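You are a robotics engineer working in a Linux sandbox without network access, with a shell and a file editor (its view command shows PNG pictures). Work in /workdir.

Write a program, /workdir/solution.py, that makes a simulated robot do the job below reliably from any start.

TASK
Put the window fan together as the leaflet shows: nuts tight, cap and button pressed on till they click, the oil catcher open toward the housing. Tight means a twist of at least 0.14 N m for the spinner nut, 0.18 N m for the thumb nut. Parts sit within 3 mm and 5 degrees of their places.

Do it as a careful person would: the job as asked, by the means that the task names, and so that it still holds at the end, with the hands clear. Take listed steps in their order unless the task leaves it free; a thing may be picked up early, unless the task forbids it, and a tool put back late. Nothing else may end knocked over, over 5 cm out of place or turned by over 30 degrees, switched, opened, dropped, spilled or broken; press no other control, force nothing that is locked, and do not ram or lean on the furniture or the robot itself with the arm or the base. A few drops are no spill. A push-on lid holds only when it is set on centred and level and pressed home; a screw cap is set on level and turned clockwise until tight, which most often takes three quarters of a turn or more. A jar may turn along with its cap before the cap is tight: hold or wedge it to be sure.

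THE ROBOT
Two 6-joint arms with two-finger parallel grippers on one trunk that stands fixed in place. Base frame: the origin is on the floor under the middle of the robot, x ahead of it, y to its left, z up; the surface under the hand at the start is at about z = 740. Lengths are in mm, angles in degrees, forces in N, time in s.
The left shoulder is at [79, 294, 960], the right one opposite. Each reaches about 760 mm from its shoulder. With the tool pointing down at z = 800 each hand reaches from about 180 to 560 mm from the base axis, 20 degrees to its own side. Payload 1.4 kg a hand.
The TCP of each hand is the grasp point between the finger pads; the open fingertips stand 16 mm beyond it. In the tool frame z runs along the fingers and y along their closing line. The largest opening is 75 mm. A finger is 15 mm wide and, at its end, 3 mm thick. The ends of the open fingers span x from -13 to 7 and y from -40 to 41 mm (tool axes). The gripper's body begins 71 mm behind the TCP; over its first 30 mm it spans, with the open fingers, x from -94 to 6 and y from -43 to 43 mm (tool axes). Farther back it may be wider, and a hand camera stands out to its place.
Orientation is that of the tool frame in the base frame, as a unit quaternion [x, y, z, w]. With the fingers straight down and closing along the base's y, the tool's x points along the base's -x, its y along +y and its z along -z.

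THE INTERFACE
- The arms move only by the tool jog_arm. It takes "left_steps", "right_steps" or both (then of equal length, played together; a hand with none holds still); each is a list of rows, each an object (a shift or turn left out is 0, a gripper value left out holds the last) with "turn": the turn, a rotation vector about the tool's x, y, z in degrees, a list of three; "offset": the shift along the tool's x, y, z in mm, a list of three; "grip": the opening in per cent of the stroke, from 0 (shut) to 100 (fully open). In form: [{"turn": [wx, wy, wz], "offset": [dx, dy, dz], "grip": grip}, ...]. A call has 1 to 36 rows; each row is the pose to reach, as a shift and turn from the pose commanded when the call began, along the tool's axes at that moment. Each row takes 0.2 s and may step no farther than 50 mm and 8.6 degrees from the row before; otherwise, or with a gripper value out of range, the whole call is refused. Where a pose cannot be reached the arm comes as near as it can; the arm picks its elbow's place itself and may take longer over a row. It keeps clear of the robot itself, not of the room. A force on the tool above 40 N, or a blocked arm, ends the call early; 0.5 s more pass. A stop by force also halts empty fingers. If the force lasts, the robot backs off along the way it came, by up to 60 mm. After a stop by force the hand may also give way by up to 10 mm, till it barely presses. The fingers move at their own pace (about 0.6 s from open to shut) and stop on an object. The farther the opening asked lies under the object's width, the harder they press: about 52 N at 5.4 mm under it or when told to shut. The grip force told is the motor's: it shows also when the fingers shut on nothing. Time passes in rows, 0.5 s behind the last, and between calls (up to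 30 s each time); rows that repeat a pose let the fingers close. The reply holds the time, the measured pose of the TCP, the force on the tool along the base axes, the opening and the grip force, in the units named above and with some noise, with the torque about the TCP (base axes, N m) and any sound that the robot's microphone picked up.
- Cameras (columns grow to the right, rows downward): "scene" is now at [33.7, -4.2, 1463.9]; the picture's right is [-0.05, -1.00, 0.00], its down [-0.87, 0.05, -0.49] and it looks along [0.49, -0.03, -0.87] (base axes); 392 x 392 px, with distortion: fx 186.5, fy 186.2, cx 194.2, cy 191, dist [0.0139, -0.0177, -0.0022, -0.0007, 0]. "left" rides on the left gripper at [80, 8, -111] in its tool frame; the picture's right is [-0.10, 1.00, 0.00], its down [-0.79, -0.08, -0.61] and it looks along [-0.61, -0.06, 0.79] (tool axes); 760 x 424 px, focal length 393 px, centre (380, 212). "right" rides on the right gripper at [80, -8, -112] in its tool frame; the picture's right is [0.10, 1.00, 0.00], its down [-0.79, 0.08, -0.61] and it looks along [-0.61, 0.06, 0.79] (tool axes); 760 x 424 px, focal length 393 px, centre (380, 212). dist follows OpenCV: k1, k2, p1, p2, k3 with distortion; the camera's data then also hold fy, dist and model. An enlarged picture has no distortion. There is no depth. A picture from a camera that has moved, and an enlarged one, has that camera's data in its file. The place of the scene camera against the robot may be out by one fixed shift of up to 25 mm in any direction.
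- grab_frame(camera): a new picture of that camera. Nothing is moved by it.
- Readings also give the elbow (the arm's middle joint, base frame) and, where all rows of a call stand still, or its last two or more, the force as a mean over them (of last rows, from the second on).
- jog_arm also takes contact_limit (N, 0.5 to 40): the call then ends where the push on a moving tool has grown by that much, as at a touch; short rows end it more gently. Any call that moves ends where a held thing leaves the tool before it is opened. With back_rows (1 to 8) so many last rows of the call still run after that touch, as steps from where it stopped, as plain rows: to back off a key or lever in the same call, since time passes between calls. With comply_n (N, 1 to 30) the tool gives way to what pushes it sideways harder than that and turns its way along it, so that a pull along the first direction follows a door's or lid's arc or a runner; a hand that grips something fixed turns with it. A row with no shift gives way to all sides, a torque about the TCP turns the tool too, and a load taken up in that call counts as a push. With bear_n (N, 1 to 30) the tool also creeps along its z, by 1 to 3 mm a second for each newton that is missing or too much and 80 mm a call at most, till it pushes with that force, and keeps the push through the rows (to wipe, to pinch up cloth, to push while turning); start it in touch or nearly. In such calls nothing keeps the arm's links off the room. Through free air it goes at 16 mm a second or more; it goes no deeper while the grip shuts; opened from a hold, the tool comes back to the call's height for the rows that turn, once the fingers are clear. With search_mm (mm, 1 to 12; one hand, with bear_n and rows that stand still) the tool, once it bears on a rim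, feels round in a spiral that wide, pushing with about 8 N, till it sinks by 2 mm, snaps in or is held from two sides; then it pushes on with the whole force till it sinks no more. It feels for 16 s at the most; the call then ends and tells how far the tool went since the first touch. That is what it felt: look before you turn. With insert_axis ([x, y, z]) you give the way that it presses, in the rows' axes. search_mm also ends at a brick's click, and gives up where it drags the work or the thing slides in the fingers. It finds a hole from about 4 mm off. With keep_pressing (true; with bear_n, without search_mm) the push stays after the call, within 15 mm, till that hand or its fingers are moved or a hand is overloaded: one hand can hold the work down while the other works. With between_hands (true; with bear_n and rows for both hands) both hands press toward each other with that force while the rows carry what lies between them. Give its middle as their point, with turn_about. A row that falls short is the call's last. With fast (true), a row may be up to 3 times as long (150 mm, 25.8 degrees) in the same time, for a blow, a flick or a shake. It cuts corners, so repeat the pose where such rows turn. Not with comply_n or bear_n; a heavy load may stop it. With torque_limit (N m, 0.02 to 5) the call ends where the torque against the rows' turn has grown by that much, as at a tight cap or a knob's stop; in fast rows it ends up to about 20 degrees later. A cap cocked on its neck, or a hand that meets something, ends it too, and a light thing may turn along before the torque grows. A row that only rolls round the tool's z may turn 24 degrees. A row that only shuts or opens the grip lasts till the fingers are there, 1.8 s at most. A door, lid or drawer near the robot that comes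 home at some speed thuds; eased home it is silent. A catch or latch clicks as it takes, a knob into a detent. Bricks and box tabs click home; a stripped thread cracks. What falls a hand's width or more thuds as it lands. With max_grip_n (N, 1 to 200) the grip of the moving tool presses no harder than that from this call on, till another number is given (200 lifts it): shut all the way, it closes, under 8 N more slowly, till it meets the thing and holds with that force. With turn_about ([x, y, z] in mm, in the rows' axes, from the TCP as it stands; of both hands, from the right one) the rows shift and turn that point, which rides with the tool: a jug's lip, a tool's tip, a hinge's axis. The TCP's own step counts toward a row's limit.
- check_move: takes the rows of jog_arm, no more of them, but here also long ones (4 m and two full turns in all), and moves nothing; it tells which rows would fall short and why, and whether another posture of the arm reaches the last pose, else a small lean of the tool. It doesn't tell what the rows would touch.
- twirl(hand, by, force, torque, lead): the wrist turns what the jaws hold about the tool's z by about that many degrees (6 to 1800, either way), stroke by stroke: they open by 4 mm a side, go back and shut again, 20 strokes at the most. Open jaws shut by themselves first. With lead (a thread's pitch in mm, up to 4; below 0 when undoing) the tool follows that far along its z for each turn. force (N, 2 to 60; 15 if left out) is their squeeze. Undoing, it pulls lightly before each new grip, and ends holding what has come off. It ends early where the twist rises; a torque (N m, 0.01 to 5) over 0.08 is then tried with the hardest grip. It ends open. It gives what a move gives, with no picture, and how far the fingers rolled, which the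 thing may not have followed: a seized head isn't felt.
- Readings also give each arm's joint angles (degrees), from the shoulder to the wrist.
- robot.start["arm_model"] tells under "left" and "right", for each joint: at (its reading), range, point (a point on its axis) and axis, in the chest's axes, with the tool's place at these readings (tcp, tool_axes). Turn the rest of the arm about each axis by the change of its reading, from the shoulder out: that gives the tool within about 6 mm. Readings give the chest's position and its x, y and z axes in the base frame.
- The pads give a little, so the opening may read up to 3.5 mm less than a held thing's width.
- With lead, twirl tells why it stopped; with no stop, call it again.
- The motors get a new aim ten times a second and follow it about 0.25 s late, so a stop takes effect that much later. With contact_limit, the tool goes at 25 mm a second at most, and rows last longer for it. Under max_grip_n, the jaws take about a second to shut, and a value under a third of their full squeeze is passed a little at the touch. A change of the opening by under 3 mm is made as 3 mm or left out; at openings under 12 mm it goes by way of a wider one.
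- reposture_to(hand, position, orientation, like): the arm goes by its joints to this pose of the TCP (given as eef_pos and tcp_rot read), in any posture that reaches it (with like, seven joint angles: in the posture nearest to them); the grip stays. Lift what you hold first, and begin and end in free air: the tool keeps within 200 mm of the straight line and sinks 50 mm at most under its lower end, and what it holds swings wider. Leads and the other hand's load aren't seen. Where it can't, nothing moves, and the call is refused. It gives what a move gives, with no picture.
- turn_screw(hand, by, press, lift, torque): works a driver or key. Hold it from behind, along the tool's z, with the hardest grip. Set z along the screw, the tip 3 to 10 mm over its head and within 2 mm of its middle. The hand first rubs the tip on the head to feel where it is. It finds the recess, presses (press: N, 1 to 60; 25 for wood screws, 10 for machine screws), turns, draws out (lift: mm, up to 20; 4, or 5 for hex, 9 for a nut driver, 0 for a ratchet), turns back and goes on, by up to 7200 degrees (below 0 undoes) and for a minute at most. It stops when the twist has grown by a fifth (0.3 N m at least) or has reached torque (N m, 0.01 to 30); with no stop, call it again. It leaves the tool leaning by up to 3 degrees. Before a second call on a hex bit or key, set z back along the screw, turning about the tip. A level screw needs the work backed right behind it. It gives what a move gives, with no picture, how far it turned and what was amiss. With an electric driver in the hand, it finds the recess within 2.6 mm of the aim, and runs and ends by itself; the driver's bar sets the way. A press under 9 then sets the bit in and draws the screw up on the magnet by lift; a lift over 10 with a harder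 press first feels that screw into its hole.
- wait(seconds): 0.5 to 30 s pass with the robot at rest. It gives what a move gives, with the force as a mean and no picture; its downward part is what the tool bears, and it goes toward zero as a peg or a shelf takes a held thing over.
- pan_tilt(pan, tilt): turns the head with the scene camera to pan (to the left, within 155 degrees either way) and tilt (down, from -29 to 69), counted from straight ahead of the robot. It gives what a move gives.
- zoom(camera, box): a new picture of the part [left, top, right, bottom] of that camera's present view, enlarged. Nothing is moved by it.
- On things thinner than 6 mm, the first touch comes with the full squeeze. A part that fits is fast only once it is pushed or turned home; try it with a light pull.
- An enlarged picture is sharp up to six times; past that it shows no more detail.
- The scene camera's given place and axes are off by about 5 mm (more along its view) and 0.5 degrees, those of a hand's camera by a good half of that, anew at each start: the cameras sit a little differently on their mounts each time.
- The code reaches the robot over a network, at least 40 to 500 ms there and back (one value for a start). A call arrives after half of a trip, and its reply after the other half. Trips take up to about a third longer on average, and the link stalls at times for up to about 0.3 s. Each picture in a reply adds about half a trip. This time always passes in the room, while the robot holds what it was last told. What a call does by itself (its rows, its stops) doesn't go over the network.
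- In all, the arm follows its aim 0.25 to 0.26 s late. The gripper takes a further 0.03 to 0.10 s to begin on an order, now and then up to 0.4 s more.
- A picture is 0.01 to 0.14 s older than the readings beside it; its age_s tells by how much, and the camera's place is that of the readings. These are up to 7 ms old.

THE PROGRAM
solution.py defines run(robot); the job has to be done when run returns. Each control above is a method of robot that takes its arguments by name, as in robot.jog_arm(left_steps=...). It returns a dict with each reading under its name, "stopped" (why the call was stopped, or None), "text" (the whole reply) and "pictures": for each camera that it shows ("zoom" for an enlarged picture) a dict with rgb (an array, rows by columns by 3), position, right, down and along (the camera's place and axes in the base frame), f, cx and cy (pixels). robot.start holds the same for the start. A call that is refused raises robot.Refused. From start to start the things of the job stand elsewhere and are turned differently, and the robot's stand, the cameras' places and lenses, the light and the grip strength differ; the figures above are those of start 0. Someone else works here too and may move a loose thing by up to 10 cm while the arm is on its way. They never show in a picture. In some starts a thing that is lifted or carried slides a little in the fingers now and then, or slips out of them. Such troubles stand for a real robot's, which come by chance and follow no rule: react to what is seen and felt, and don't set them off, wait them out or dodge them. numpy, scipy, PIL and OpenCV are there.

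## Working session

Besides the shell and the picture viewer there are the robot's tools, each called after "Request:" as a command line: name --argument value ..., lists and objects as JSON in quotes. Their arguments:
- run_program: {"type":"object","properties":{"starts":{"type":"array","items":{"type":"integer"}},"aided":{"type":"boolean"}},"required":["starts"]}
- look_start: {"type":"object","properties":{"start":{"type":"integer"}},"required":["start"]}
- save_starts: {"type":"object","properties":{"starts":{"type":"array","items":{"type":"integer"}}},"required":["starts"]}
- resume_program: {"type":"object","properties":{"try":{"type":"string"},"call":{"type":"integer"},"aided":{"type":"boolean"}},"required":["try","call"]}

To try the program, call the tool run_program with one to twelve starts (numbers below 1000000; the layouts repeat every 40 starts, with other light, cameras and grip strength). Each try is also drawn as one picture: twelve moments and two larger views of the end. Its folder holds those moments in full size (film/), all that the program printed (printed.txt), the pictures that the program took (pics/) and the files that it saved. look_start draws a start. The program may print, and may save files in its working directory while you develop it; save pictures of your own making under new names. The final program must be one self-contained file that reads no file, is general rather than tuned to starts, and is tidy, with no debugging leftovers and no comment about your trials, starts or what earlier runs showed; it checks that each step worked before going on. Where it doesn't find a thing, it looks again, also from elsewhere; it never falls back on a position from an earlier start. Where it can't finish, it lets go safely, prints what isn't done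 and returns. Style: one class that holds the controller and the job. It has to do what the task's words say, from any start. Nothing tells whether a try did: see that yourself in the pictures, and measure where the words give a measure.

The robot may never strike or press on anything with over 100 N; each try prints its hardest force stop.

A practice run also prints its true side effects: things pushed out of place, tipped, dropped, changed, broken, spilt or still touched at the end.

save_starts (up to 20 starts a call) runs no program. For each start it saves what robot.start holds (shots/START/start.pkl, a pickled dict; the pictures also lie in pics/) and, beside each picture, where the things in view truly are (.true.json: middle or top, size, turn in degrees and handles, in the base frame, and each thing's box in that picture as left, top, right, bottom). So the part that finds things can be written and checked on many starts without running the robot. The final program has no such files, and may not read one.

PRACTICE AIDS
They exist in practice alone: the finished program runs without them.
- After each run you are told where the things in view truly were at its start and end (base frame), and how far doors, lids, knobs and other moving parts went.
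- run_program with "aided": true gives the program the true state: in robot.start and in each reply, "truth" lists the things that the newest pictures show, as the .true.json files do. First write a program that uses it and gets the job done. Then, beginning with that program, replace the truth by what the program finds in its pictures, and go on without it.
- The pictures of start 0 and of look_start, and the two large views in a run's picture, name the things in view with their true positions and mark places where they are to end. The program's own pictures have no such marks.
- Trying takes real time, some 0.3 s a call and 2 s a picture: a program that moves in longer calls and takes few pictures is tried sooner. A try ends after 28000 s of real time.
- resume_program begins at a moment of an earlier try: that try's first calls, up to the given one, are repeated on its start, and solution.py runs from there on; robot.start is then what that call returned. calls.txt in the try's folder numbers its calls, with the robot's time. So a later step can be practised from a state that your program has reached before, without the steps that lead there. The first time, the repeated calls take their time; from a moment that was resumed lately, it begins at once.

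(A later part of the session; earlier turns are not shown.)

```bash
cd /workdir && cat src/d_vision.py src/e_arm.py
```

```text
# ---------------------------------------------------------------- pictures

OPPONENT = np.array([[0.33, 0.34, 0.33], [0.6, -0.6, 0], [0.3, 0.3, -0.6]], np.float32)


def given_pose(picture):
    u, _, v = np.linalg.svd(np.array([picture["right"], picture["down"], picture["along"]]).T)
    return pose(picture["position"], u @ v)


def new_view(picture, camera):
    """A picture, and the record that holds its camera's true pose."""
    rgb = np.asarray(picture["rgb"], np.float32)
    return Record(rgb=rgb, image=cv2.GaussianBlur(rgb, (0, 0), 0.9) @ OPPONENT.T, camera=camera, f=picture["f"],
                  centre=np.array([picture["cx"], picture["cy"]]) - 0.5, size=np.array(rgb.shape[1::-1]), fields={})


def project(view, points):
    local = carry(inverse(view.camera.pose), points)
    return local[..., :2] / np.maximum(local[..., 2:], 1) * view.f + view.centre


def margin(view, pixels):
    return np.minimum(pixels, view.size - 1 - pixels).min(-1)


def pixels_per_mm(view, point):
    return view.f / max(carry(inverse(view.camera.pose), point)[2], 50)


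def sample(image, pixels):
    return cv2.remap(image, pixels.astype(np.float32), None, cv2.INTER_LINEAR, borderMode=cv2.BORDER_REPLICATE)


def guess(shape, T, spread, frame=None):
    """A pose to be fitted: it may shift and turn by about `spread` along and about the axes of `frame`."""
    return Record(shape=shape, pose=T, spread=np.array(spread, float), frame=pose(T[:3, 3]) if frame is None else frame,
                  first=T, step=np.zeros(6), match=0.0, support=0.0, seen=0.0)


def traced(view, thing, screens=()):
    """The outline of a thing in a view, as far as the screens leave it free: points, pixels, directions, weights."""
    eye = view.camera.pose[:3, 3]
    points, tangent, weight = outline(thing.shape, carry(inverse(thing.pose), eye))
    points, tangent = carry(thing.pose, points), tangent @ thing.pose[:3, :3].T
    pixels = project(view, points)
    keep = margin(view, pixels) > 3
    for screen in screens:
        local = inverse(screen.pose)
        keep[keep] = ~hidden(screen.shape, carry(local, eye), carry(local, points[keep]))
    return points[keep], pixels[keep], unit(project(view, points + 0.1 * tangent) - pixels)[keep], weight[keep]


def edge_field(image, blur):
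    """The strength and doubled direction of the edges at each pixel, spread by `blur`."""
    gx, gy = (cv2.Sobel(image, cv2.CV_32F, *order, scale=1 / 8) for order in ((1, 0), (0, 1)))
    xx, yy, xy = (gx * gx).sum(2), (gy * gy).sum(2), (gx * gy).sum(2)
    strength = np.sqrt(xx + yy) + 1e-6
    return cv2.GaussianBlur(np.dstack([xx - yy, 2 * xy]) / (strength * (strength + 5))[..., None], (0, 0), blur)


def best_move(view, thing, moves, slack, screens=()):
    """Which of some small moves lays a thing's outline best on the edges, give or take `slack` mm; and how well."""
    points, _, along, weight = (column[::1 + len(column) // 250] for column in traced(view, thing, screens))
    if len(points) < 10:
        return np.eye(4), 0.0
    blur = max(1, round(slack * pixels_per_mm(view, points.mean(0))))
    if blur not in view.fields:
        view.fields[blur] = edge_field(view.image, blur)
    pixels = project(view, points @ moves[:, :3, :3].transpose(0, 2, 1) + moves[:, None, :3, 3])
    wanted = np.c_[along[:, 1] ** 2 - along[:, 0] ** 2, -2 * along[:, 0] * along[:, 1]] * weight[:, None]
    score = ((sample(view.fields[blur], pixels) * wanted).sum(2) * (margin(view, pixels) > 0)).sum(1) / weight.sum()
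    return moves[score.argmax()], score.max()


def flat_moves(reach, step):
    steps = np.arange(-reach, reach + 1e-6, step)
    return shifts(grid(steps, steps, (0,)))


def edges_near(view, thing, screens, reach):
    """Across each sample of a thing's outline, the strongest edges within `reach` mm."""
    points, pixels, along, weight = traced(view, thing, screens)
    if len(points) < 8:
        return None
    scale = pixels_per_mm(view, points.mean(0))
    across = np.c_[-along[:, 1], along[:, 0]]
    local = carry(inverse(view.camera.pose), points)
    slope = np.c_[across, -(across * local[:, :2]).sum(1) / local[:, 2]] * (view.f / local[:, 2:]) @ view.camera.pose[:3, :3].T
    reach = int(np.clip(reach * scale, 3, 60))
    steps = np.arange(-reach - 2, reach + 3)
    line = pixels[:, None] + steps[:, None] * across[:, None]
    profile = sum(sample(view.image, line + side * along[:, None]) for side in (-1.5, 0, 1.5)) / 3
    change = np.linalg.norm(profile[:, 2:] - profile[:, :-2], axis=2) / 2
    a, b, c = change[:, :-2], change[:, 1:-1], change[:, 2:]
    peaks = np.where((b >= a) & (b > c) & (b > 1.0), b, 0)
    offsets = steps[2:-2] + 0.5 * (a - c) / np.minimum(a - 2 * b + c, -1e-6)
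    best = np.argsort(-peaks, 1)[:, :4]
    peaks = np.take_along_axis(peaks, best, 1)
    return Record(view=view, thing=thing, points=points, slope=slope, weight=weight, reach=reach, scale=scale,
                  offsets=np.where(peaks > 0, np.take_along_axis(offsets, best, 1), 0), strengths=peaks / (peaks + 4))


def fit(views, things, reaches, screens=(), cameras=()):
    """Moves the guesses of things and cameras till the outlines lie on the edges, seeking them ever nearer.

    Each thing is left with `match` (the share of its outline on an edge), `support` (a score to compare guesses by)
    and `seen` (how much of it shows); each guess with `information`, the inverse of its covariance.
    """
    unknowns = [*things, *cameras]
    columns = {id(u): slice(6 * k, 6 * k + 6) for k, u in enumerate(unknowns)}
    prior = np.diag(np.concatenate([u.spread for u in unknowns]) ** -2)
    x = np.concatenate([u.step for u in unknowns])
    for reach in reaches:
        terms = [edges_near(view, thing, [*screens, *(t for t in things if t is not thing)], reach)
                 for view in views for thing in things]
        terms, start = [term for term in terms if term], x
        for term in terms:
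            term.J = np.zeros((len(term.points), len(x)))
            for u, sign in ((term.thing, 1), (term.view.camera, -1)):
                if id(u) in columns:
                    lever = np.radians(np.cross(term.points - carry(u.frame, u.step[:3]), term.slope))
                    term.J[:, columns[id(u)]] = sign * np.c_[term.slope @ u.frame[:3, :3], lever @ u.frame[:3, :3]]
        for narrowing in (2.0, 2.6, 3.3, 4.0):
            H, pull = prior.copy(), -prior @ start
            for term in terms:
                sigma = max(term.reach / narrowing, 0.9)
                misses = term.offsets - (term.J @ (x - start))[:, None]
                scores = term.strengths * np.exp(-0.5 * (misses / sigma) ** 2)
                term.scores = scores.max(1)
                weight = term.scores * term.weight * min(1.0, 80 / term.weight.sum()) / sigma ** 2
                H += term.J.T * weight @ term.J
                pull += term.J.T @ (weight * term.offsets[np.arange(len(weight)), scores.argmax(1)])
            x = start + np.linalg.solve(H, pull)
        for u in unknowns:
            u.step, u.information = x[columns[id(u)]], H[columns[id(u)], columns[id(u)]]
            u.pose = u.frame @ from_six(u.step) @ inverse(u.frame) @ u.first
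    for thing in things:
        own = [term for term in terms if term.thing is thing]
        thing.seen = sum(term.weight.sum() for term in own)
        thing.match = sum(term.weight @ (term.scores > 0.2) for term in own) / max(thing.seen, 10)
        thing.support = sum(term.weight @ (term.scores - 0.2) for term in own)


def hues(view, pixels):
    """Brightness, redness and yellowness at some pixels, against those of the table."""
    rgb = sample(view.rgb, pixels) + 4
    r, g, b = np.moveaxis(np.log(rgb / (view.table + 4)), -1, 0)
    return np.stack([np.log(rgb.mean(-1) / (view.table.mean() + 4)), r - g, (r + g) / 2 - b], -1)


def likeness(seen, colour):
    return np.exp(-0.5 * (((seen - colour[0]) / colour[1]) ** 2).sum(-1)).astype(np.float32)


def at_height(eye, points, z):
    return eye + (points - eye) * (z - eye[2]) / (points[..., 2:] - eye[2])


# ---------------------------------------------------------------- the table seen from above

CHART_STEP, CHART_CORNER, CHART_SIZE = 1.5, np.array([155.0, -740.0, 755.0]), (520, 960)
TILES = ((330, -440), (330, -150), (330, 150), (330, 440), (660, -420), (660, 0), (660, 420))
TABLE_COLOUR = np.array([(0, 0, 0), (0.2, 0.05, 0.05)])
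BOARD_COLOUR = np.array([(-0.05, 0.2, 0.45), (0.25, 0.08, 0.15)])


def table_chart(tiles):
    """Joins views of the scene camera to a map of hues and edges."""
    points = CHART_CORNER + CHART_STEP * np.dstack([*np.indices(CHART_SIZE), np.zeros(CHART_SIZE)])
    chart = Record(points=points, hues=np.full(points.shape, 9.0), edges=np.zeros(CHART_SIZE + (2,), np.float32),
                   eye=tiles[0].camera.pose[:3, 3])
    best = np.full(CHART_SIZE, 2.0)
    for tile in tiles:
        pixels = project(tile, points)
        own = margin(tile, pixels) > best
        best[own] = margin(tile, pixels[own])
        chart.hues[own] = hues(tile, pixels)[own]
        chart.edges[own] = edge_field(sample(tile.image, pixels), 0.5)[own]
    return chart


def chart_cells(chart, points):
    return np.rint((at_height(chart.eye, points, CHART_CORNER[2]) - CHART_CORNER)[..., :2] / CHART_STEP).astype(np.int32)


def covered(chart, things):
    mask = np.zeros(CHART_SIZE, np.uint8)
    for thing in things:
        for solid in thing.shape.solids:
            cv2.fillConvexPoly(mask, cv2.convexHull(chart_cells(chart, carry(thing.pose, solid.points))[:, ::-1].copy()), 1)
    return cv2.dilate(mask, np.ones((3, 3))) > 0


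def likely_spots(chart, part, taken, count):
    """Where the chart shows something round of a part's colour and size, the likeliest first."""
    size = int(1.5 * part.radius / CHART_STEP)
    rows, columns = np.mgrid[-size:size + 1, -size:size + 1] * CHART_STEP
    radius, bearing = np.hypot(rows, columns), 2 * np.arctan2(rows, columns)
    face, rim = (np.float32((radius >= low) & (radius <= high)) for low, high in (
        part.band or (0, part.radius), part.band or (0.7 * part.radius, 1.4 * part.radius)))
    colour = cv2.filter2D(likeness(chart.hues, part.colour) * np.float32(1 - 0.8 * taken), -1, face / face.sum())
    roundness = sum(cv2.filter2D(chart.edges[..., k], -1, rim * wave(bearing) / rim.sum()) for k, wave in enumerate((np.cos, np.sin)))
    score = colour * (1.0 if part.name == "fan wheel" else roundness.clip(0))
    top = score.max()
    for _ in range(count):
        spot = chart.points[np.unravel_index(score.argmax(), CHART_SIZE)]
        if score.max() > 0.15 * top:
            yield spot
        score[np.linalg.norm(chart.points - spot, axis=2) < 1.6 * part.radius] = 0


def rest_turns(part):
    """The ways in which a part may lie, each with the degrees by which it may lean off that."""
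    about_axis = {1: range(0, 360, 6), 2: range(0, 180, 4), 4: range(0, 90, 15)}.get(part.turns, (0,))
    ways = [(turn(z=a), 0.01 if part.turns == 1 else 4.0 if part.band else 0.7) for a in about_axis]
    if part.band:
        return ways + [(turn(z=a) @ turn(y=7) @ turn(z=-a), 3.0) for a in range(0, 360, 60) if part.turns > 4]
    ways += [(turn(z=a) @ turn(y=180), 0.7) for a in about_axis if not part.reversible]
    if part.turns == 4:
        return ways + [(turn(z=a) @ turn(y=90), 5.0) for a in range(0, 360, 15)]
    return ways + [(turn(z=a) @ turn(y=lean), 10.0) for a in range(0, 360, 30) for lean in (25, 45, 90)]


# ---------------------------------------------------------------- the controller and the job

PARKED = np.array([60.0, -12.0, 92.0, 82.0, 0.0, 0.0])
ON_TABLE = (30, 30, 0.01, 0.01, 0.01, 5)
NO_LOAD = np.zeros(6)
FULL_LEAD = FRICTION_LAG + BACKLASH
ATTEMPTS = 5
TIGHTER = 0.3
SIGHTING_NOISE = np.array([0.6, 0.6, 0.5, 0.1, 0.1, 0.12])


def require(condition, trouble):
    if not condition:
        raise RuntimeError(trouble)


def push(force, twist=0.0):
    """A load: a force (N) and a torque about the upright (N m)."""
    return np.r_[force, twist * UP]


class FanAssembly:
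    """Finds the parts, calibrates the arms on the housing and puts the fan together."""

    def __init__(self, robot):
        self.robot = robot
        self.arms = [Record(hand=hand, errors=USUAL_ERRORS.copy(), sightings=[], links=np.zeros(6), lead=np.zeros(6),
                            bias=np.zeros(6), strain=np.zeros(6), aim_known=True, held=None, grasp=None) for hand in SIDE]
        self.clicks = 0
        self.read(robot.start)
        for arm in self.arms:
            arm.aim, arm.planned, arm.first = arm.reading, arm.links, arm.links
        self.housing, self.parts, self.boards = fan_housing(), fan_parts(), []
        trunk = add_solid(new_shape(), np.concatenate([corners((-200, -430, 700), (x, 430, z)) for x, z in ((175, 857), (154, 879))]))
        self.fixtures = [Record(pose=np.eye(4), shape=add_solid(trunk, corners((-200, -60, 875), (60, 60, 1500))))]
        self.scene = self.overview = self.chart = None

    # ------------------------------------------------------------ talking to the robot

    def call(self, control, **arguments):
        reply = getattr(self.robot, control)(**arguments)
        self.read(reply)
        return reply

    def read(self, reply):
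        self.clicks += bool(re.search(r"heard:.*(snap|click)", reply["text"]))
        for arm in self.arms:
            if arm.hand + "_eef_pos" in reply:
                arm.reading = pose(reply[arm.hand + "_eef_pos"], Rotation.from_quat(reply[arm.hand + "_tcp_rot"]).as_matrix())
                arm.joints = arm_joints(arm.hand, arm.reading)[0]
                arm.links = np.clip(arm.links, arm.joints - BACKLASH, arm.joints + BACKLASH)
                arm.opening, arm.posture = reply[arm.hand + "_grip_width"], list(reply[arm.hand + "_joint angles"])
                arm.tool = self.tool_at(arm, arm.links)
                if arm.held:
                    arm.held.pose = arm.tool @ arm.grasp

    # ------------------------------------------------------------ moving

    @staticmethod
    def tool_at(arm, links):
        return true_tool(arm.hand, links + sag(arm.hand, links), arm.errors)

    @staticmethod
    def reach(arm, tools):
        """The joint angles for true tool poses, sag aside, and how many degrees they keep from their limits."""
        joints, spare = arm_joints(arm.hand, inverse(base_error(arm.hand, arm.errors)) @ tools)
        joints = joints - arm.errors[:6]
        return joints, np.minimum(spare + 3, np.minimum(joints - JOINT_LOW, JOINT_HIGH - joints).min(-1))

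    def links_for(self, arm, tool):
        joints = self.reach(arm, tool)[0]
        return np.clip(joints - sag(arm.hand, joints), JOINT_LOW + (1, 1, 5, 1, 1, 1), JOINT_HIGH - 1)

    def rest(self, arm):
        """Has the arm aim at where it stands: after a stop, the pose that it was last told isn't known."""
        arm.aim, arm.planned = arm.reading, arm.links
        arm.lead, arm.bias, arm.strain = np.zeros((3, 6))
        try:
            self.call("reposture_to", hand=arm.hand, position=arm.aim[:3, 3].tolist(), like=arm.posture,
                      orientation=Rotation.from_matrix(arm.aim[:3, :3]).as_quat().tolist())
            arm.aim_known = True
        except self.robot.Refused:
            arm.aim_known = False

    def drive(self, arm, commands, opening=None, **options):
        """Commands one set of joint angles after another; tells whether they were played without a stop by twist."""
        poses, stride = [arm.aim], 2 if "fast" in options else 1
        for joints in commands:
            last, T = poses[-1], arm_frames(arm.hand, np.clip(joints, JOINT_LOW + (0, 0, 3, 0, 0, 0), JOINT_HIGH))[-1]
            step = to_six(inverse(last) @ T)
            count = 1 + int(max(np.linalg.norm(step[:3]) / 45, np.linalg.norm(step[3:]) / 6.5) / stride)
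            poses += [between(last, T, (k + 1) / count) for k in range(count)]
        for batch in np.array_split(poses[1:], 1 + (len(poses) - 2) * stride // 24):
            steps = [to_six(inverse(arm.aim) @ T) for T in batch]
            rows = [{"offset": step[:3].tolist(), "turn": step[3:].tolist()} for step in steps]
            if opening is not None:
                rows[0]["grip"] = float(np.clip(100 * opening / STROKE, 0, 100))
            reply = self.call("jog_arm", **{arm.hand + "_steps": rows}, **options)
            arm.aim = arm.aim @ from_six(steps[-1])
            if reply["stopped"] or "out of reach" in reply["text"]:
                self.rest(arm)
                require("torque_limit" in options and reply["stopped"], "the arm was stopped on its way")
                return False
        if not arm.aim_known:
            self.rest(arm)
        return True

    @staticmethod
    def strains(arm, links):
        """Turns a load that the fingertips put on something into how far the joints' aims must run ahead."""
        frames = arm_frames(arm.hand, links + arm.errors[:6])
        return SERVO_GIVE[:, None] * jacobian(frames, carry(frames[-1], PAD_POINT))

    def follow(self, arm, path, load=NO_LOAD, opening=None, **options):
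        """Leads the links along a path, ahead of their friction, and ends up putting a load on what the tool touches."""
        strain, commands = self.strains(arm, path[-1]) @ load, []
        for links, part in zip(path, np.linspace(0, 1, len(path) + 1)[1:]):
            arm.lead = np.clip(arm.lead + 5 * (links - arm.planned), -FULL_LEAD, FULL_LEAD)
            arm.planned = links
            commands.append(links + arm.lead + arm.bias + arm.strain + part * (strain - arm.strain))
        moved = np.ptp([arm.links, *path], axis=0) > 0.8
        arm.links, arm.strain = np.where(moved, path[-1] - 30 * arm.lead, arm.links), strain
        return self.drive(arm, commands + commands[-1:], opening, **options)

    def move(self, arm, goal, load=NO_LOAD, pace=8.0, opening=None):
        """Takes the tool along a straight line, by `pace` mm a row."""
        start = self.tool_at(arm, arm.planned)
        step = to_six(inverse(start) @ goal)
        count = 2 + int(max(np.linalg.norm(step[:3]) / pace, np.linalg.norm(step[3:]) / 5.5))
        self.follow(arm, [self.links_for(arm, between(start, goal, (k + 1) / count)) for k in range(count)], load, opening)

    def trim(self, arm):
        """Shifts the aims of the joints against what they fell short by, for the tool's further way down."""
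        miss = arm.planned - arm.links
        idle = np.abs(self.links_for(arm, shift(z=-4) @ arm.tool) - arm.links) < np.abs(miss)
        turn_back = idle & (miss * arm.lead < 0) & (np.abs(miss) > 0.12)
        arm.lead = np.where(turn_back, np.sign(miss) * FULL_LEAD, arm.lead)
        arm.bias = (arm.bias + 0.6 * miss * ~turn_back).clip(-3, 3)

    def settle(self, arm, goal, within, points=PAD_POINT):
        """Takes the tool to a pose in free air, and some points that ride on it to within `within` mm of their places."""
        for _ in range(4):
            self.move(arm, goal, pace=5)
            self.trim(arm)
            miss = np.linalg.norm((carry(arm.tool, points) - carry(goal, points)) * (1, 1, 0.4), axis=-1).max()
            D("  settle", miss, arm.planned - arm.links, level=2)  #D
            if miss < within:
                break
        require(miss < within + 5, "the hand doesn't get to its place")

    def grip(self, arm, opening, squeeze=200):
        self.drive(arm, [arm.planned + arm.lead + arm.bias + arm.strain] * 3, opening, max_grip_n=squeeze)

    def obstacles(self, *without):
        things = [self.housing, *self.boards, *self.parts, *self.fixtures]
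        return [thing for thing in things if thing.pose is not None and not any(thing is other for other in without)]

    @staticmethod
    def balls(arm):
        if not arm.held:
            return gripper_balls(arm.opening)
        points = carry(arm.grasp, arm.held.body[::1 + len(arm.held.body) // 160 | 1])
        return np.r_[gripper_balls(arm.opening), np.c_[points, np.ones(len(points))]]

    def route(self, arm, goal):
        """A path to a far pose that rises at either end as much as the things on the way ask for."""
        start, things, balls = self.tool_at(arm, arm.planned), self.obstacles(arm.held), self.balls(arm)
        gaps = clearance(np.array([start, goal]), balls, things, 30) - 3
        ends, best = (arm.planned, self.links_for(arm, goal)), (-np.inf, None)
        for lifts in sorted(itertools.product((0, 30, 70, 120, 180), repeat=2), key=sum):
            a, b = (self.links_for(arm, shift(z=lift) @ T) for lift, T in zip(lifts, (start, goal)))
            path = np.concatenate([np.linspace(p, q, 2 + int(np.abs((q - p) / (2.5, 2.5, 3, 4, 4, 5)).max()))[1:]
                                   for p, q in ((ends[0], a), (a, b), (b, ends[1]))])
            bend = sag(arm.hand, (a + b) / 2)
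            tools = np.array([true_tool(arm.hand, links + bend, arm.errors) for links in path])
            apart = np.linalg.norm(tools[:, None, :2, 3] - (start[:2, 3], goal[:2, 3]), axis=2)
            spare = (clearance(tools, balls, things, 26) - (gaps + 0.3 * apart).min(1).clip(max=25)).min()
            if spare > best[0] + 1:
                best = spare, path
            if spare > -1:
                break
        if best[0] < -2: D("TIGHT travel", best[0], gaps)  #D
        return best[1]

    def travel(self, arm, goal, opening=None):
        arm.bias = np.zeros(6)
        self.follow(arm, self.route(arm, goal), opening=opening)

    def park(self, *arms):
        for arm in arms or self.arms:
            parked = PARKED * (SIDE[arm.hand], 1, 1, 1, 1, 1)
            if np.abs(arm.planned - parked).max() > 3:
                self.travel(arm, self.tool_at(arm, parked))

    def make_way(self, arm):
        self.park(*(other for other in self.arms if other is not arm))
```

```bash
cd /workdir && cat src/f_look.py src/g_plan.py
```

```text
    # ------------------------------------------------------------ looking

    def zoom(self, name, whole, point, radius):
        """An enlarged picture of what lies within `radius` of a point; `whole` tells how that camera sees."""
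        half = whole.size / whole.size[1] * np.clip(radius * pixels_per_mm(whole, point), whole.size[1] / 12, whole.size[1] / 2)
        if half[1] > 0.45 * whole.size[1]:
            return self.call("grab_frame", camera=name)["pictures"][name]
        middle = np.clip(project(whole, point), half, whole.size - half)
        return self.call("zoom", camera=name, box=np.r_[middle - half, middle + half].tolist())["pictures"]["zoom"]

    def scene_view(self, point, radius):
        view, whole = new_view(self.zoom("scene", self.overview, point, radius), self.scene), self.overview
        pixels = grid(*(range(5, size - 5, 6) for size in view.size))[None]
        gain = (sample(cv2.blur(view.rgb, (5, 5)), pixels) + 1) / (sample(whole.rgb, (pixels - view.centre) * whole.f / view.f + whole.centre) + 1)
        view.table = whole.table * np.median(gain[0], 0)
        return view

    def hand_view(self, arm, point=UP, radius=1e4):
        camera = Record(pose=arm.tool @ true_mount(arm.hand, arm.errors))
        return new_view(self.zoom(arm.hand, new_view(self.robot.start["pictures"][arm.hand], camera), point, radius), camera)

    def screens(self, *without):
        """All that may hide an edge."""
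        grippers = [Record(shape=gripper_shape(round(arm.held.width if arm.held else arm.opening)), pose=arm.tool) for arm in self.arms]
        return grippers + self.obstacles(*without, *self.fixtures, *self.boards)

    def levels(self, part, point, radius):
        """The heights of the surfaces within `radius` of a point."""
        heights = np.arange(TABLE + 130, TABLE - 1, -1.0)
        probes = circle(radius, 0, 8) + point * (1, 1, 0)
        under = [*self.boards, self.housing, *(other for other in self.parts if other.placed)]
        gaps = clearance(shifts((probes[:, None] + heights[:, None] * UP).reshape(-1, 3)), np.zeros((1, 4)),
                         [thing for thing in under if thing is not part])
        return set(heights[(gaps.reshape(len(probes), -1) < 0.5).argmax(1)])

    def rests(self, part, point):
        """The poses in which a part may lie where the scene camera sees a point, each with how far it may lean."""
        eye = self.scene.pose[:3, 3]
        flat = {level for level in self.levels(part, point, part.radius + 30) | self.levels(part, point, 3)
                if level in self.levels(part, at_height(eye, point, level + part.middle[2]), 5)} or {TABLE}
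        flat |= {BOARD_TOP + 8} if part.name == "red washer" else set()
        uneven = self.levels(part, point, part.radius + 6)
        for lying, lean in rest_turns(part):
            leaning = 0.01 < abs(lying[2, 2]) < 0.999
            for level in sorted(uneven)[:-1][:1] if leaning else flat:
                middle = at_height(eye, point, level - carry(lying, part.body - part.middle)[:, 2].min())
                yield pose(middle) @ lying @ pose(-part.middle), lean

    def locate(self, view, part, rests, reach, tries):
        """Tries some poses of a part, shifted by up to `reach`, on a view; gives the best guess."""
        screens, moves, guesses = self.screens(part), flat_moves(reach, reach / 6), []
        for T, lean in rests:
            move, score = best_move(view, Record(shape=part.shape, pose=T), moves, reach / 8, screens)
            spread = (reach, reach, 0.01 if part is self.housing else 1.5, lean, lean, 10)
            guesses.append((score, guess(part.shape, move @ T, spread, pose(carry(move @ T, part.middle)))))
        upright = max(guesses, key=lambda g: g[0] + (g[1].pose[2, 2] > 0.999))
        guesses = [g[1] for g in sorted(guesses, key=lambda g: -g[0] - (g is upright))[:tries]]
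        for option in guesses:
            fit([view], [option], np.array([5, 3, 2, 1.3, 1.1]) * (1.5 if part.band else 1), screens)
        guesses.sort(key=lambda g: -max(g.support, 1) * g.match * (1.0 if g.pose[2, 2] > 0.99 else 0.9))
        if view.size[0] > 400: D("  options", *[f"{angle(g.pose[:3, 2], UP):.0f}/{heading(g.pose[:3, 2]):.0f}:{g.support:.0f},{g.match:.2f}" for g in guesses[:3]], level=2)  #D
        return guesses[0]

    def survey(self, wanted):
        """Seeks things all over the table with the scene camera. What isn't found is left without a pose."""
        self.park()
        self.overview = new_view(self.call("grab_frame", camera="scene")["pictures"]["scene"], self.scene)
        bare = project(self.overview, grid(range(220, 330, 10), range(-450, 450, 10), (TABLE,)))
        self.overview.table = np.median(sample(self.overview.rgb, bare[None])[0], 0)
        tiles = [self.scene_view(np.r_[xy, BOARD_TOP], 0.272 * carry(inverse(self.scene.pose), np.r_[xy, BOARD_TOP])[2]) for xy in TILES]
        self.chart = table_chart(tiles)
        for part in wanted:
            part.pose = None
        if self.housing.pose is None or not self.watch_housing():
            self.find_housing(tiles)
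        if not self.boards:
            self.calibrate_scene()
            self.chart = table_chart(tiles)
        for part in sorted(wanted, key=lambda p: -p.radius):
            self.find(part, tiles)

    def find(self, part, tiles):
        taken, best = covered(self.chart, self.obstacles(*self.boards, self.fixtures[0])), 0.12
        for spot in likely_spots(self.chart, part, taken, 2 if part.band else 4):
            view = max(tiles, key=lambda tile: margin(tile, project(tile, spot)))
            found = self.locate(view, part, self.rests(part, spot), 15 if part.band else part.radius / 2, 4)
            face = carry(found.pose, part.middle + part.face)
            cells = chart_cells(self.chart, face).clip(0, np.subtract(CHART_SIZE, 1))
            colour = (likeness(hues(view, project(view, face)[None])[0], part.colour) * (1 - 0.7 * taken[tuple(cells.T)])).mean()
            D("  spot", part.name, spot[:2], "match", found.match, "colour", colour, level=2)  #D
            if colour * found.match ** 2 > best:
                best, part.pose = colour * found.match ** 2, found.pose
        D("found", part.name, best, WHERE(part))  #D

    def find_housing(self, tiles):
        self.set_housing(None)
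        self.find(self.housing, tiles)
        require(self.housing.pose is not None, "the housing isn't to be seen")
        view, housing = self.seek_flat(self.housing, 160, 10)
        if not self.boards:
            fit([view], [housing], (6, 4, 2), cameras=[self.scene])
        options = [guess(housing.shape, housing.pose @ turn(z=a), ON_TABLE) for a in range(0, 360, 90)]
        for option in options:
            fit([view], [option], (3, 2))
        self.set_housing(max(options, key=lambda g: g.support).pose)

    def inspect(self, arm, part):
        """Looks closely at a lying part with a hand's camera; tells whether it is about where it was."""
        middle = carry(part.pose, part.middle)
        view = self.hand_view(arm, middle, 45 if part.name == "fan wheel" else 1.5 * part.radius + 14)
        rests = [(part.pose, 3.0)] if part.band else self.rests(part, middle)
        found = self.locate(view, part, rests, 12 if part.name == "fan wheel" else 8, 8)
        SHOW(view, [found], "inspect")  #D
        if found.match > 0.55:
            part.pose = like(part, found.pose, part.pose)
        D("inspect", part.name, found.match, WHERE(part))  #D
        return found.match > 0.55

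    def held_guess(self, arm):
        return guess(arm.held.shape, arm.held.pose, (4, 0.7, 4, 2, 10, 2), arm.tool @ pose(PAD_POINT))

    def measure_grasp(self, arm):
        """Sees how a part sits in the fingers; tells whether it is still there."""
        part = arm.held
        view, screens = self.hand_view(arm, carry(part.pose, part.middle), 1.3 * part.radius + 10), self.screens(part)[:2]
        options = [self.held_guess(arm) for _ in range(3)]
        for option, tilt in zip(options, (0, -12, 12)):
            option.first = option.pose = option.frame @ turn(y=tilt) @ inverse(option.frame) @ option.pose
            fit([view], [option], (6, 4, 2.5, 1.5, 1, 0.6), screens)
        found = max(options, key=lambda g: g.support)
        SHOW(view, [found], "held")  #D
        D("held", part.name, found.match, to_six(inverse(found.frame) @ found.pose @ inverse(part.pose) @ found.frame), arm.opening)  #D
        if found.match > 0.5:
            part.pose, arm.grasp = found.pose, inverse(arm.tool) @ found.pose
        return found.match > 0.5

    def sight_fan(self, arm, part, option):
        """Sees a part and the fan together. Fits the guess of the part; gives its seat as this arm sees it, or None."""
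        middle, seat = carry(option.pose, part.middle), self.housing.pose @ part.seat
        mouth = carry(seat, part.middle * (part.turns == 4)) + UP * part.engage
        views = [self.hand_view(arm)] + [self.hand_view(arm, (mouth + middle) / 2, part.radius + 24) for _ in range(not part.band)]
        things = [self.housing, *(other for other in self.parts if other.placed and other.turns == 2 and other is not part)]
        screens, whole = self.screens(part, *things), Record(shape=things[-1].shape, pose=things[-1].pose)
        fits = []
        for move in (np.eye(4), best_move(views[0], whole, flat_moves(12, 1.5), 1.5, [*screens, option])[0]):
            guesses = [guess(thing.shape, move @ thing.pose, (3, 3, 1, 0.2, 0.2, 1), pose(mouth)) for thing in things]
            fits.append([*guesses, guess(option.shape, option.first, option.spread, option.frame)])
            fit(views, fits[-1], (5, 3, 2, 1.3, 1), screens)
        *guesses, found = max(fits, key=lambda guesses: sum(g.support for g in guesses))
        base = guesses[-1 if part.name == "guard cap" else 0]
        for k, view in enumerate(views): SHOW(view, [found, *guesses], f"seat{k}")  #D
        D(" seat", *[x for g, t in zip(guesses, things) for x in (t.name[-5:], g.match, int(g.seen), to_six(pose(-mouth) @ g.pose @ inverse(t.pose) @ pose(mouth))[[0, 1, 2, 5]].round(1))], "part", found.match, found.step.round(1))  #D
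        base, thing = max(zip(guesses, things), key=lambda pair: pair[0].match + 0.25 * (pair[0] is base))
        if base.seen < 25:
            return found, seat
        return found, base.pose @ inverse(thing.pose) @ seat if base.match > 0.5 else None

    def seek_flat(self, thing, radius, reach):
        """Finds something that lies flat on the table within `reach` of where it is thought to be; gives view and guess."""
        view, screens = self.scene_view(carry(thing.pose, thing.middle), radius + reach), self.screens(thing)
        options = [Record(shape=thing.shape, pose=thing.pose @ turn(z=a)) for a in np.arange(-reach, reach + 1, 5) * 0.3]
        (move, _), option = max(((best_move(view, o, flat_moves(reach, 3), 2.5, screens), o) for o in options), key=lambda m: m[0][1])
        found = guess(thing.shape, move @ option.pose, ON_TABLE)
        fit([view], [found], (7, 5, 3, 2), screens)
        SHOW(view, [found], "flat")  #D
        return view, found

    def board_spots(self):
        """About where the board on either side of the housing lies."""
        wood = likeness(self.chart.hues, BOARD_COLOUR)
        size = tuple(int(2 * half / CHART_STEP) for half in BOARD_HALF[::-1])
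        score = 2 * cv2.blur(wood, size) - 1.2 * cv2.blur(wood, (size[0] + 20, size[1] + 20))
        for side in (1, -1):
            beside = np.abs(self.chart.points[..., 1] - self.housing.pose[1, 3] - 300 * side) < 130
            yield shift(*self.chart.points[beside][score[beside].argmax()][:2], TABLE)

    # ------------------------------------------------------------ calibrating

    def calibrate_scene(self):
        """Corrects the scene camera's height and lean by the housing and the boards, which lie flat on the table."""
        view, housing = self.seek_flat(self.housing, 160, 10)
        shape = add_box(new_shape(6.0), (*-BOARD_HALF, 0), (*BOARD_HALF, BOARD_TOP - TABLE), 1.0)
        views, boards = zip(*(self.seek_flat(Record(shape=shape, pose=T, middle=UP), 175, 45) for T in self.board_spots()))
        fit([view, *views], [housing, *boards], (6, 4, 3, 2), cameras=[self.scene])
        self.housing.pose, self.boards = housing.pose, [Record(shape=shape, pose=board.pose, middle=UP) for board in boards]
        leaflet = add_solid(new_shape(), corners((BOARD_HALF[0] + 10, -225, 0), (BOARD_HALF[0] + 150, 225, 330)))
        self.fixtures.append(Record(shape=leaflet, pose=between(boards[0].pose, boards[1].pose, 0.5)))
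        D("scene", np.array([b.match for b in boards]), self.scene.step, housing.match, WHERE(self.housing, True))  #D

    def watch_housing(self, reach=10):
        """Finds the housing anew near where it was."""
        found = self.seek_flat(self.housing, 150, reach)[1]
        if found.match > 0.6:
            self.set_housing(found.pose)
        D("watch", found.match, WHERE(self.housing))  #D
        return found.match > 0.6

    def set_housing(self, T):
        self.housing.pose = T
        for part in self.parts:
            if part.placed:
                part.pose = None if T is None else T @ part.seat

    def calibrate_mount(self, arm):
        """Finds how the hand's camera sits by the outline of the open fingers."""
        view = self.hand_view(arm)
        view.camera = guess(None, view.camera.pose, ERROR_SPREAD[12:], view.camera.pose)
        fingers = guess(gripper_shape(STROKE, solid=False), arm.tool, [0.001] * 6)
        fit([view], [fingers], (9, 6, 4, 2, 1, 1), cameras=[view.camera])
        if fingers.match > 0.6:
            arm.errors[12:] = view.camera.step
        arm.mount = arm.errors[12:].copy(), np.array([0.6, 0.6, 0.6, 0.25, 0.25, 0.25] if fingers.match > 0.6 else ERROR_SPREAD[12:])
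        D("mount", arm.hand, view.camera.step, fingers.match)  #D

    def viewpoints(self, arm, count):
        """Tool poses from which the hand's camera sees the housing, in postures as unlike as may be."""
        target, mount = carry(self.housing.pose, UP * HOUSING_TOP), true_mount(arm.hand, arm.errors)
        bearing, tools = heading(target - arm_base(arm.hand)), []
        for yaw, tilt, lean, distance in grid(range(-90, 91, 30), (-20, 0, 20, 35), (-20, 0, 20), (240, 310)):
            T = tool_down(bearing + yaw, tilt) @ turn(x=lean)
            tools.append(pose(target - carry(T @ mount, distance * unit((0, -0.2, 1)))) @ T)
        tools = np.array(tools)
        joints, spare = self.reach(arm, tools)
        free = (spare > 14) & (clearance(tools, gripper_balls(STROKE), self.obstacles(), 40) > 38)
        tools, joints = tools[free], joints[free] / (1, 1, 1.5, 1, 0.7, 2)
        used = [sighting.bent / (1, 1, 1.5, 1, 0.7, 2) for sighting in arm.sightings]
        for _ in range(count):
            apart = np.linalg.norm(joints[:, None] - (used or [joints.mean(0)]), axis=2).min(1)
            choice = apart.argmax() if used else apart.argmin()
            used.append(joints[choice])
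            yield tools[choice]

    def calibrate_arm(self, arm, count):
        """Looks at the housing from several postures and fits the arm's errors to where its camera truly was."""
        self.make_way(arm)
        for tool in self.viewpoints(arm, count):
            self.travel(arm, tool, STROKE)
            view, screens = self.hand_view(arm), self.screens(self.housing)[:2]
            housing, eye = guess(self.housing.shape, self.housing.pose, [1] * 6), view.camera.pose
            span = np.linspace(-1, 1, 25) * (12 if len(arm.sightings) < 3 else 4)
            moves = np.array([eye @ turn(*angles) @ inverse(eye) for angles in grid(span, span, span[6:19:3])])
            housing = guess(housing.shape, best_move(view, housing, moves, span[-1] / 4, screens)[0] @ housing.pose, (15, 15, 15, 4, 4, 4))
            fit([view], [housing], (12, 9, 6, 4, 2, 1.5), screens)
            SHOW(view, [housing], "cal")  #D
            D("  sight", arm.hand, arm.links, "match", housing.match, housing.seen, to_six(inverse(self.housing.pose) @ housing.pose), level=2)  #D
            if housing.match > 0.65:
                frame = pose(housing.pose[:3, 3])
                arm.sightings.append(Record(bent=arm.links + sag(arm.hand, arm.links), seen=inverse(eye) @ frame,
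                                            truly=self.housing.pose @ inverse(housing.pose) @ frame,
                                            weights=np.linalg.inv(np.linalg.cholesky(np.linalg.inv(housing.information) + np.diag(SIGHTING_NOISE ** 2)))))
                self.fit_errors(arm)

    def fit_errors(self, arm):
        def misses(errors):
            mount, (fitted, spread) = true_mount(arm.hand, errors), arm.mount
            at_start = true_tool(arm.hand, arm.first, errors)[:3, 3] - arm_frames(arm.hand, arm.first)[-1][:3, 3]
            pads = inverse(mount)[:3, 3] - inverse(true_mount(arm.hand, np.r_[errors[:12], fitted]))[:3, 3]
            rows = [s.weights @ to_six(inverse(s.truly) @ true_tool(arm.hand, s.bent, errors) @ mount @ s.seen) for s in arm.sightings]
            rows = [row / (1 + row @ row / 40) ** 0.25 for row in rows]
            return np.concatenate([(errors - USUAL_ERRORS) / ERROR_SPREAD, at_start / 10, 2 * pads / spread[:3],
                                   (errors[15:] - fitted[3:]) / spread[3:], *rows])

        result = least_squares(misses, arm.errors, x_scale=ERROR_SPREAD, method="lm", max_nfev=120)
        arm.errors = result.x
        arm.tool = self.tool_at(arm, arm.links)
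        D("  errors", arm.errors, "chi", np.sqrt((result.fun[27:] ** 2).mean()), level=2)  #D

    # ------------------------------------------------------------ choosing grasps

    def awkwardness(self, arm, tools, opening, things, rise):
        """A cost for each tool pose, reached from `rise` above: it grows with lean, and near joint limits and things."""
        shape, tools = tools.shape[:-2], tools.reshape(-1, 4, 4)
        cost = np.full(len(tools), np.inf)
        keep = np.flatnonzero((tools[:, 2, 2] < -0.45) & (np.abs(tools[:, 2, 1]) < 0.55))
        low = tools[keep]
        high = shifts(rise * way_off(low)) @ low
        spare = np.minimum(self.reach(arm, low)[1], self.reach(arm, high)[1])
        keep, low, high, spare = (a[spare > 6] for a in (keep, low, high, spare))
        gap = clearance(low, gripper_balls(opening), things, 5.0)
        keep, low, high, spare, gap = (a[gap > 0.8] for a in (keep, low, high, spare, gap))
        gap = np.minimum(gap, clearance(high, gripper_balls(opening), self.fixtures, 5.0)).clip(0.01)
        lean = np.degrees(np.arccos(-low[:, 2, 2].clip(-1, 1)))
        cost[keep] = (lean / 30) ** 2 + lean / 60 + 8 * np.abs(low[:, 2, 1]) + 12 / spare + 3 / gap
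        return cost.reshape(shape)

    def station(self, part, T, seated=False):
        """For a pose of a part: what each way of holding it costs there, by arm, and the tool pose that does so."""
        tools, things = T @ grasps_of(part), [*self.obstacles(part), Record(shape=part.shape, pose=T)]
        opening, rise = (part.width + 8, part.engage + 22) if seated else (part.width + 12, 35)
        cost = np.array([self.awkwardness(arm, tools, opening, things, rise) for arm in self.arms])
        cost += 0.12 * (part.grips[:, 2] - part.grips[:, 2].min())[:, None, None, None]
        if seated and isinstance(part.fastening, float):
            cost = np.mean([np.roll(cost, k, 3) for k in range(7)], 0)
        best = cost.argmin(3)[:, :, :, None]
        return Record(cost=np.take_along_axis(cost, best, 3) * (2 if seated and part.fastening else 1), seated=seated,
                      tools=np.take_along_axis(tools[None], best[..., None, None], 3))

    def free_spots(self, part):
        """Where a part may be put down: one place near it and one that both arms reach."""
        spots, size = [], np.linalg.norm(part.body[:, :2], axis=1).max()
        bare = cv2.blur(np.maximum(*(likeness(self.chart.hues, colour) for colour in (TABLE_COLOUR, BOARD_COLOUR))), (41, 41))
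        points = grid(range(230, 520, 30), range(-480, 481, 30), (BOARD_TOP + 6,))
        rim = np.r_[circle(size, 0), circle(size / 2, 0, 12), circle(0, 0, 1)]
        room = clearance(shifts(points + 100 * UP), np.c_[rim, np.zeros(len(rim))],
                         [Record(shape=t.shape, pose=shift(z=100) @ t.pose) for t in self.obstacles(part, *self.boards)], 70)
        for point, free in zip(points[room > 20], room[room > 20]):
            inside = max((BOARD_HALF - np.abs(carry(inverse(board.pose), point)[:2])).min() for board in self.boards)
            if inside > 45 or inside < -part.radius - 25 and bare[tuple(chart_cells(self.chart, point))] > 0.3:
                spots.append((np.r_[point[:2], BOARD_TOP if inside > 0 else TABLE], 70 - min(free, 1.5 * abs(inside))))
        def stretch(spot):
            return [max(0, abs(np.linalg.norm((spot - arm_base(hand))[:2]) - 330) - 50) for hand in SIDE]
        for trouble in (lambda spot: min(stretch(spot)) + 0.2 * np.linalg.norm(spot - part.pose[:3, 3]), lambda spot: max(stretch(spot))):
            if spots:
                yield min(spots, key=lambda s: trouble(s[0]) + 2 * s[1])[0]

    def plan(self, part):
        """The next carry of a part: to its seat or, to take it anew, to a free spot. Gives the arm and both tool poses."""
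        start, goal = self.station(part, part.pose), self.station(part, self.housing.pose @ part.seat, True)
        best, stations = ((start.cost + goal.cost).min(), goal), []
        upright = [turn(z=a) for a in range(0, 360 // part.turns, 45)]
        for lyings, good in ((upright, 11), ([] if part.band else [turn(z=a) @ turn(y=90) for a in range(0, 360, 45)], 40)):
            if best[0] < good:
                break
            for spot, lying in itertools.product(self.free_spots(part), lyings):
                middle = spot - UP * carry(lying, part.body - part.middle)[:, 2].min()
                stations.append(self.station(part, pose(middle) @ lying @ pose(-part.middle)))
            drops = [self.leaning(station) for station in stations] if not part.band else stations
            rest = np.array([(station.cost + goal.cost).min() for station in stations])
            rest = [min(own, *((station.cost + drop.cost).min() + other for drop, other in zip(drops, rest)))
                    for station, own in zip(stations, rest)]
            best = min([best, *(((start.cost + drop.cost).min() + own, drop) for drop, own in zip(drops, rest))], key=lambda b: b[0])
        D("plan", part.name, best[0], "direct", (start.cost + goal.cost).min(), "pick", start.cost.min(), "place", goal.cost.min(), best[1].seated)  #D
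        require(np.isfinite(best[0]), "no hand can take it as it lies")
        way = np.unravel_index((start.cost + best[1].cost).argmin(), start.cost.shape)
        D("  way", self.arms[way[0]].hand, part.grips[way[1]], way[2] * 5 - 180, self.reach(self.arms[way[0]], start.tools[way])[0].round(), self.reach(self.arms[way[0]], best[1].tools[way])[0].round())  #D
        return Record(arm=self.arms[way[0]], grasp=inverse(part.pose) @ start.tools[way], end=best[1].tools[way], seated=best[1].seated)

    @staticmethod
    def leaning(station):
        """The same station for a small part that may be let go leaning a little, and settles by itself."""
        costs = np.array([np.roll(station.cost, k, 2) + abs(k) for k in range(-2, 3)])
        tools, best = np.array([np.roll(station.tools, k, 2) for k in range(-2, 3)]), costs.argmin(0)[None]
        return Record(cost=costs.min(0), tools=np.take_along_axis(tools, best[..., None, None], 0)[0], seated=False)

    def stroke_for(self, part):
        """The arm and the tool poses, 10 degrees apart, for a long clockwise stroke round a nut that is nearly home."""
        tools, best = (self.housing.pose @ part.seat @ grasps_of(part))[:, 36:46, ::-1, 0], (-np.inf, None, None)
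        for arm in self.arms:
            costs = self.awkwardness(arm, tools, part.width + 9, self.obstacles(part), 25)
            for ring, cost in zip(tools.reshape(-1, 36, 4, 4), costs.reshape(-1, 36)):
                for first, count in itertools.product(np.flatnonzero(np.isfinite(cost)), range(5, 23)):
                    run = np.arange(first, first + count) % 36
                    merit = -40 / count - cost[run].max()
                    if merit > best[0]:
                        best = merit, arm, ring[run]
        require(best[1], "no hand can turn it")
        return best[1:]
```

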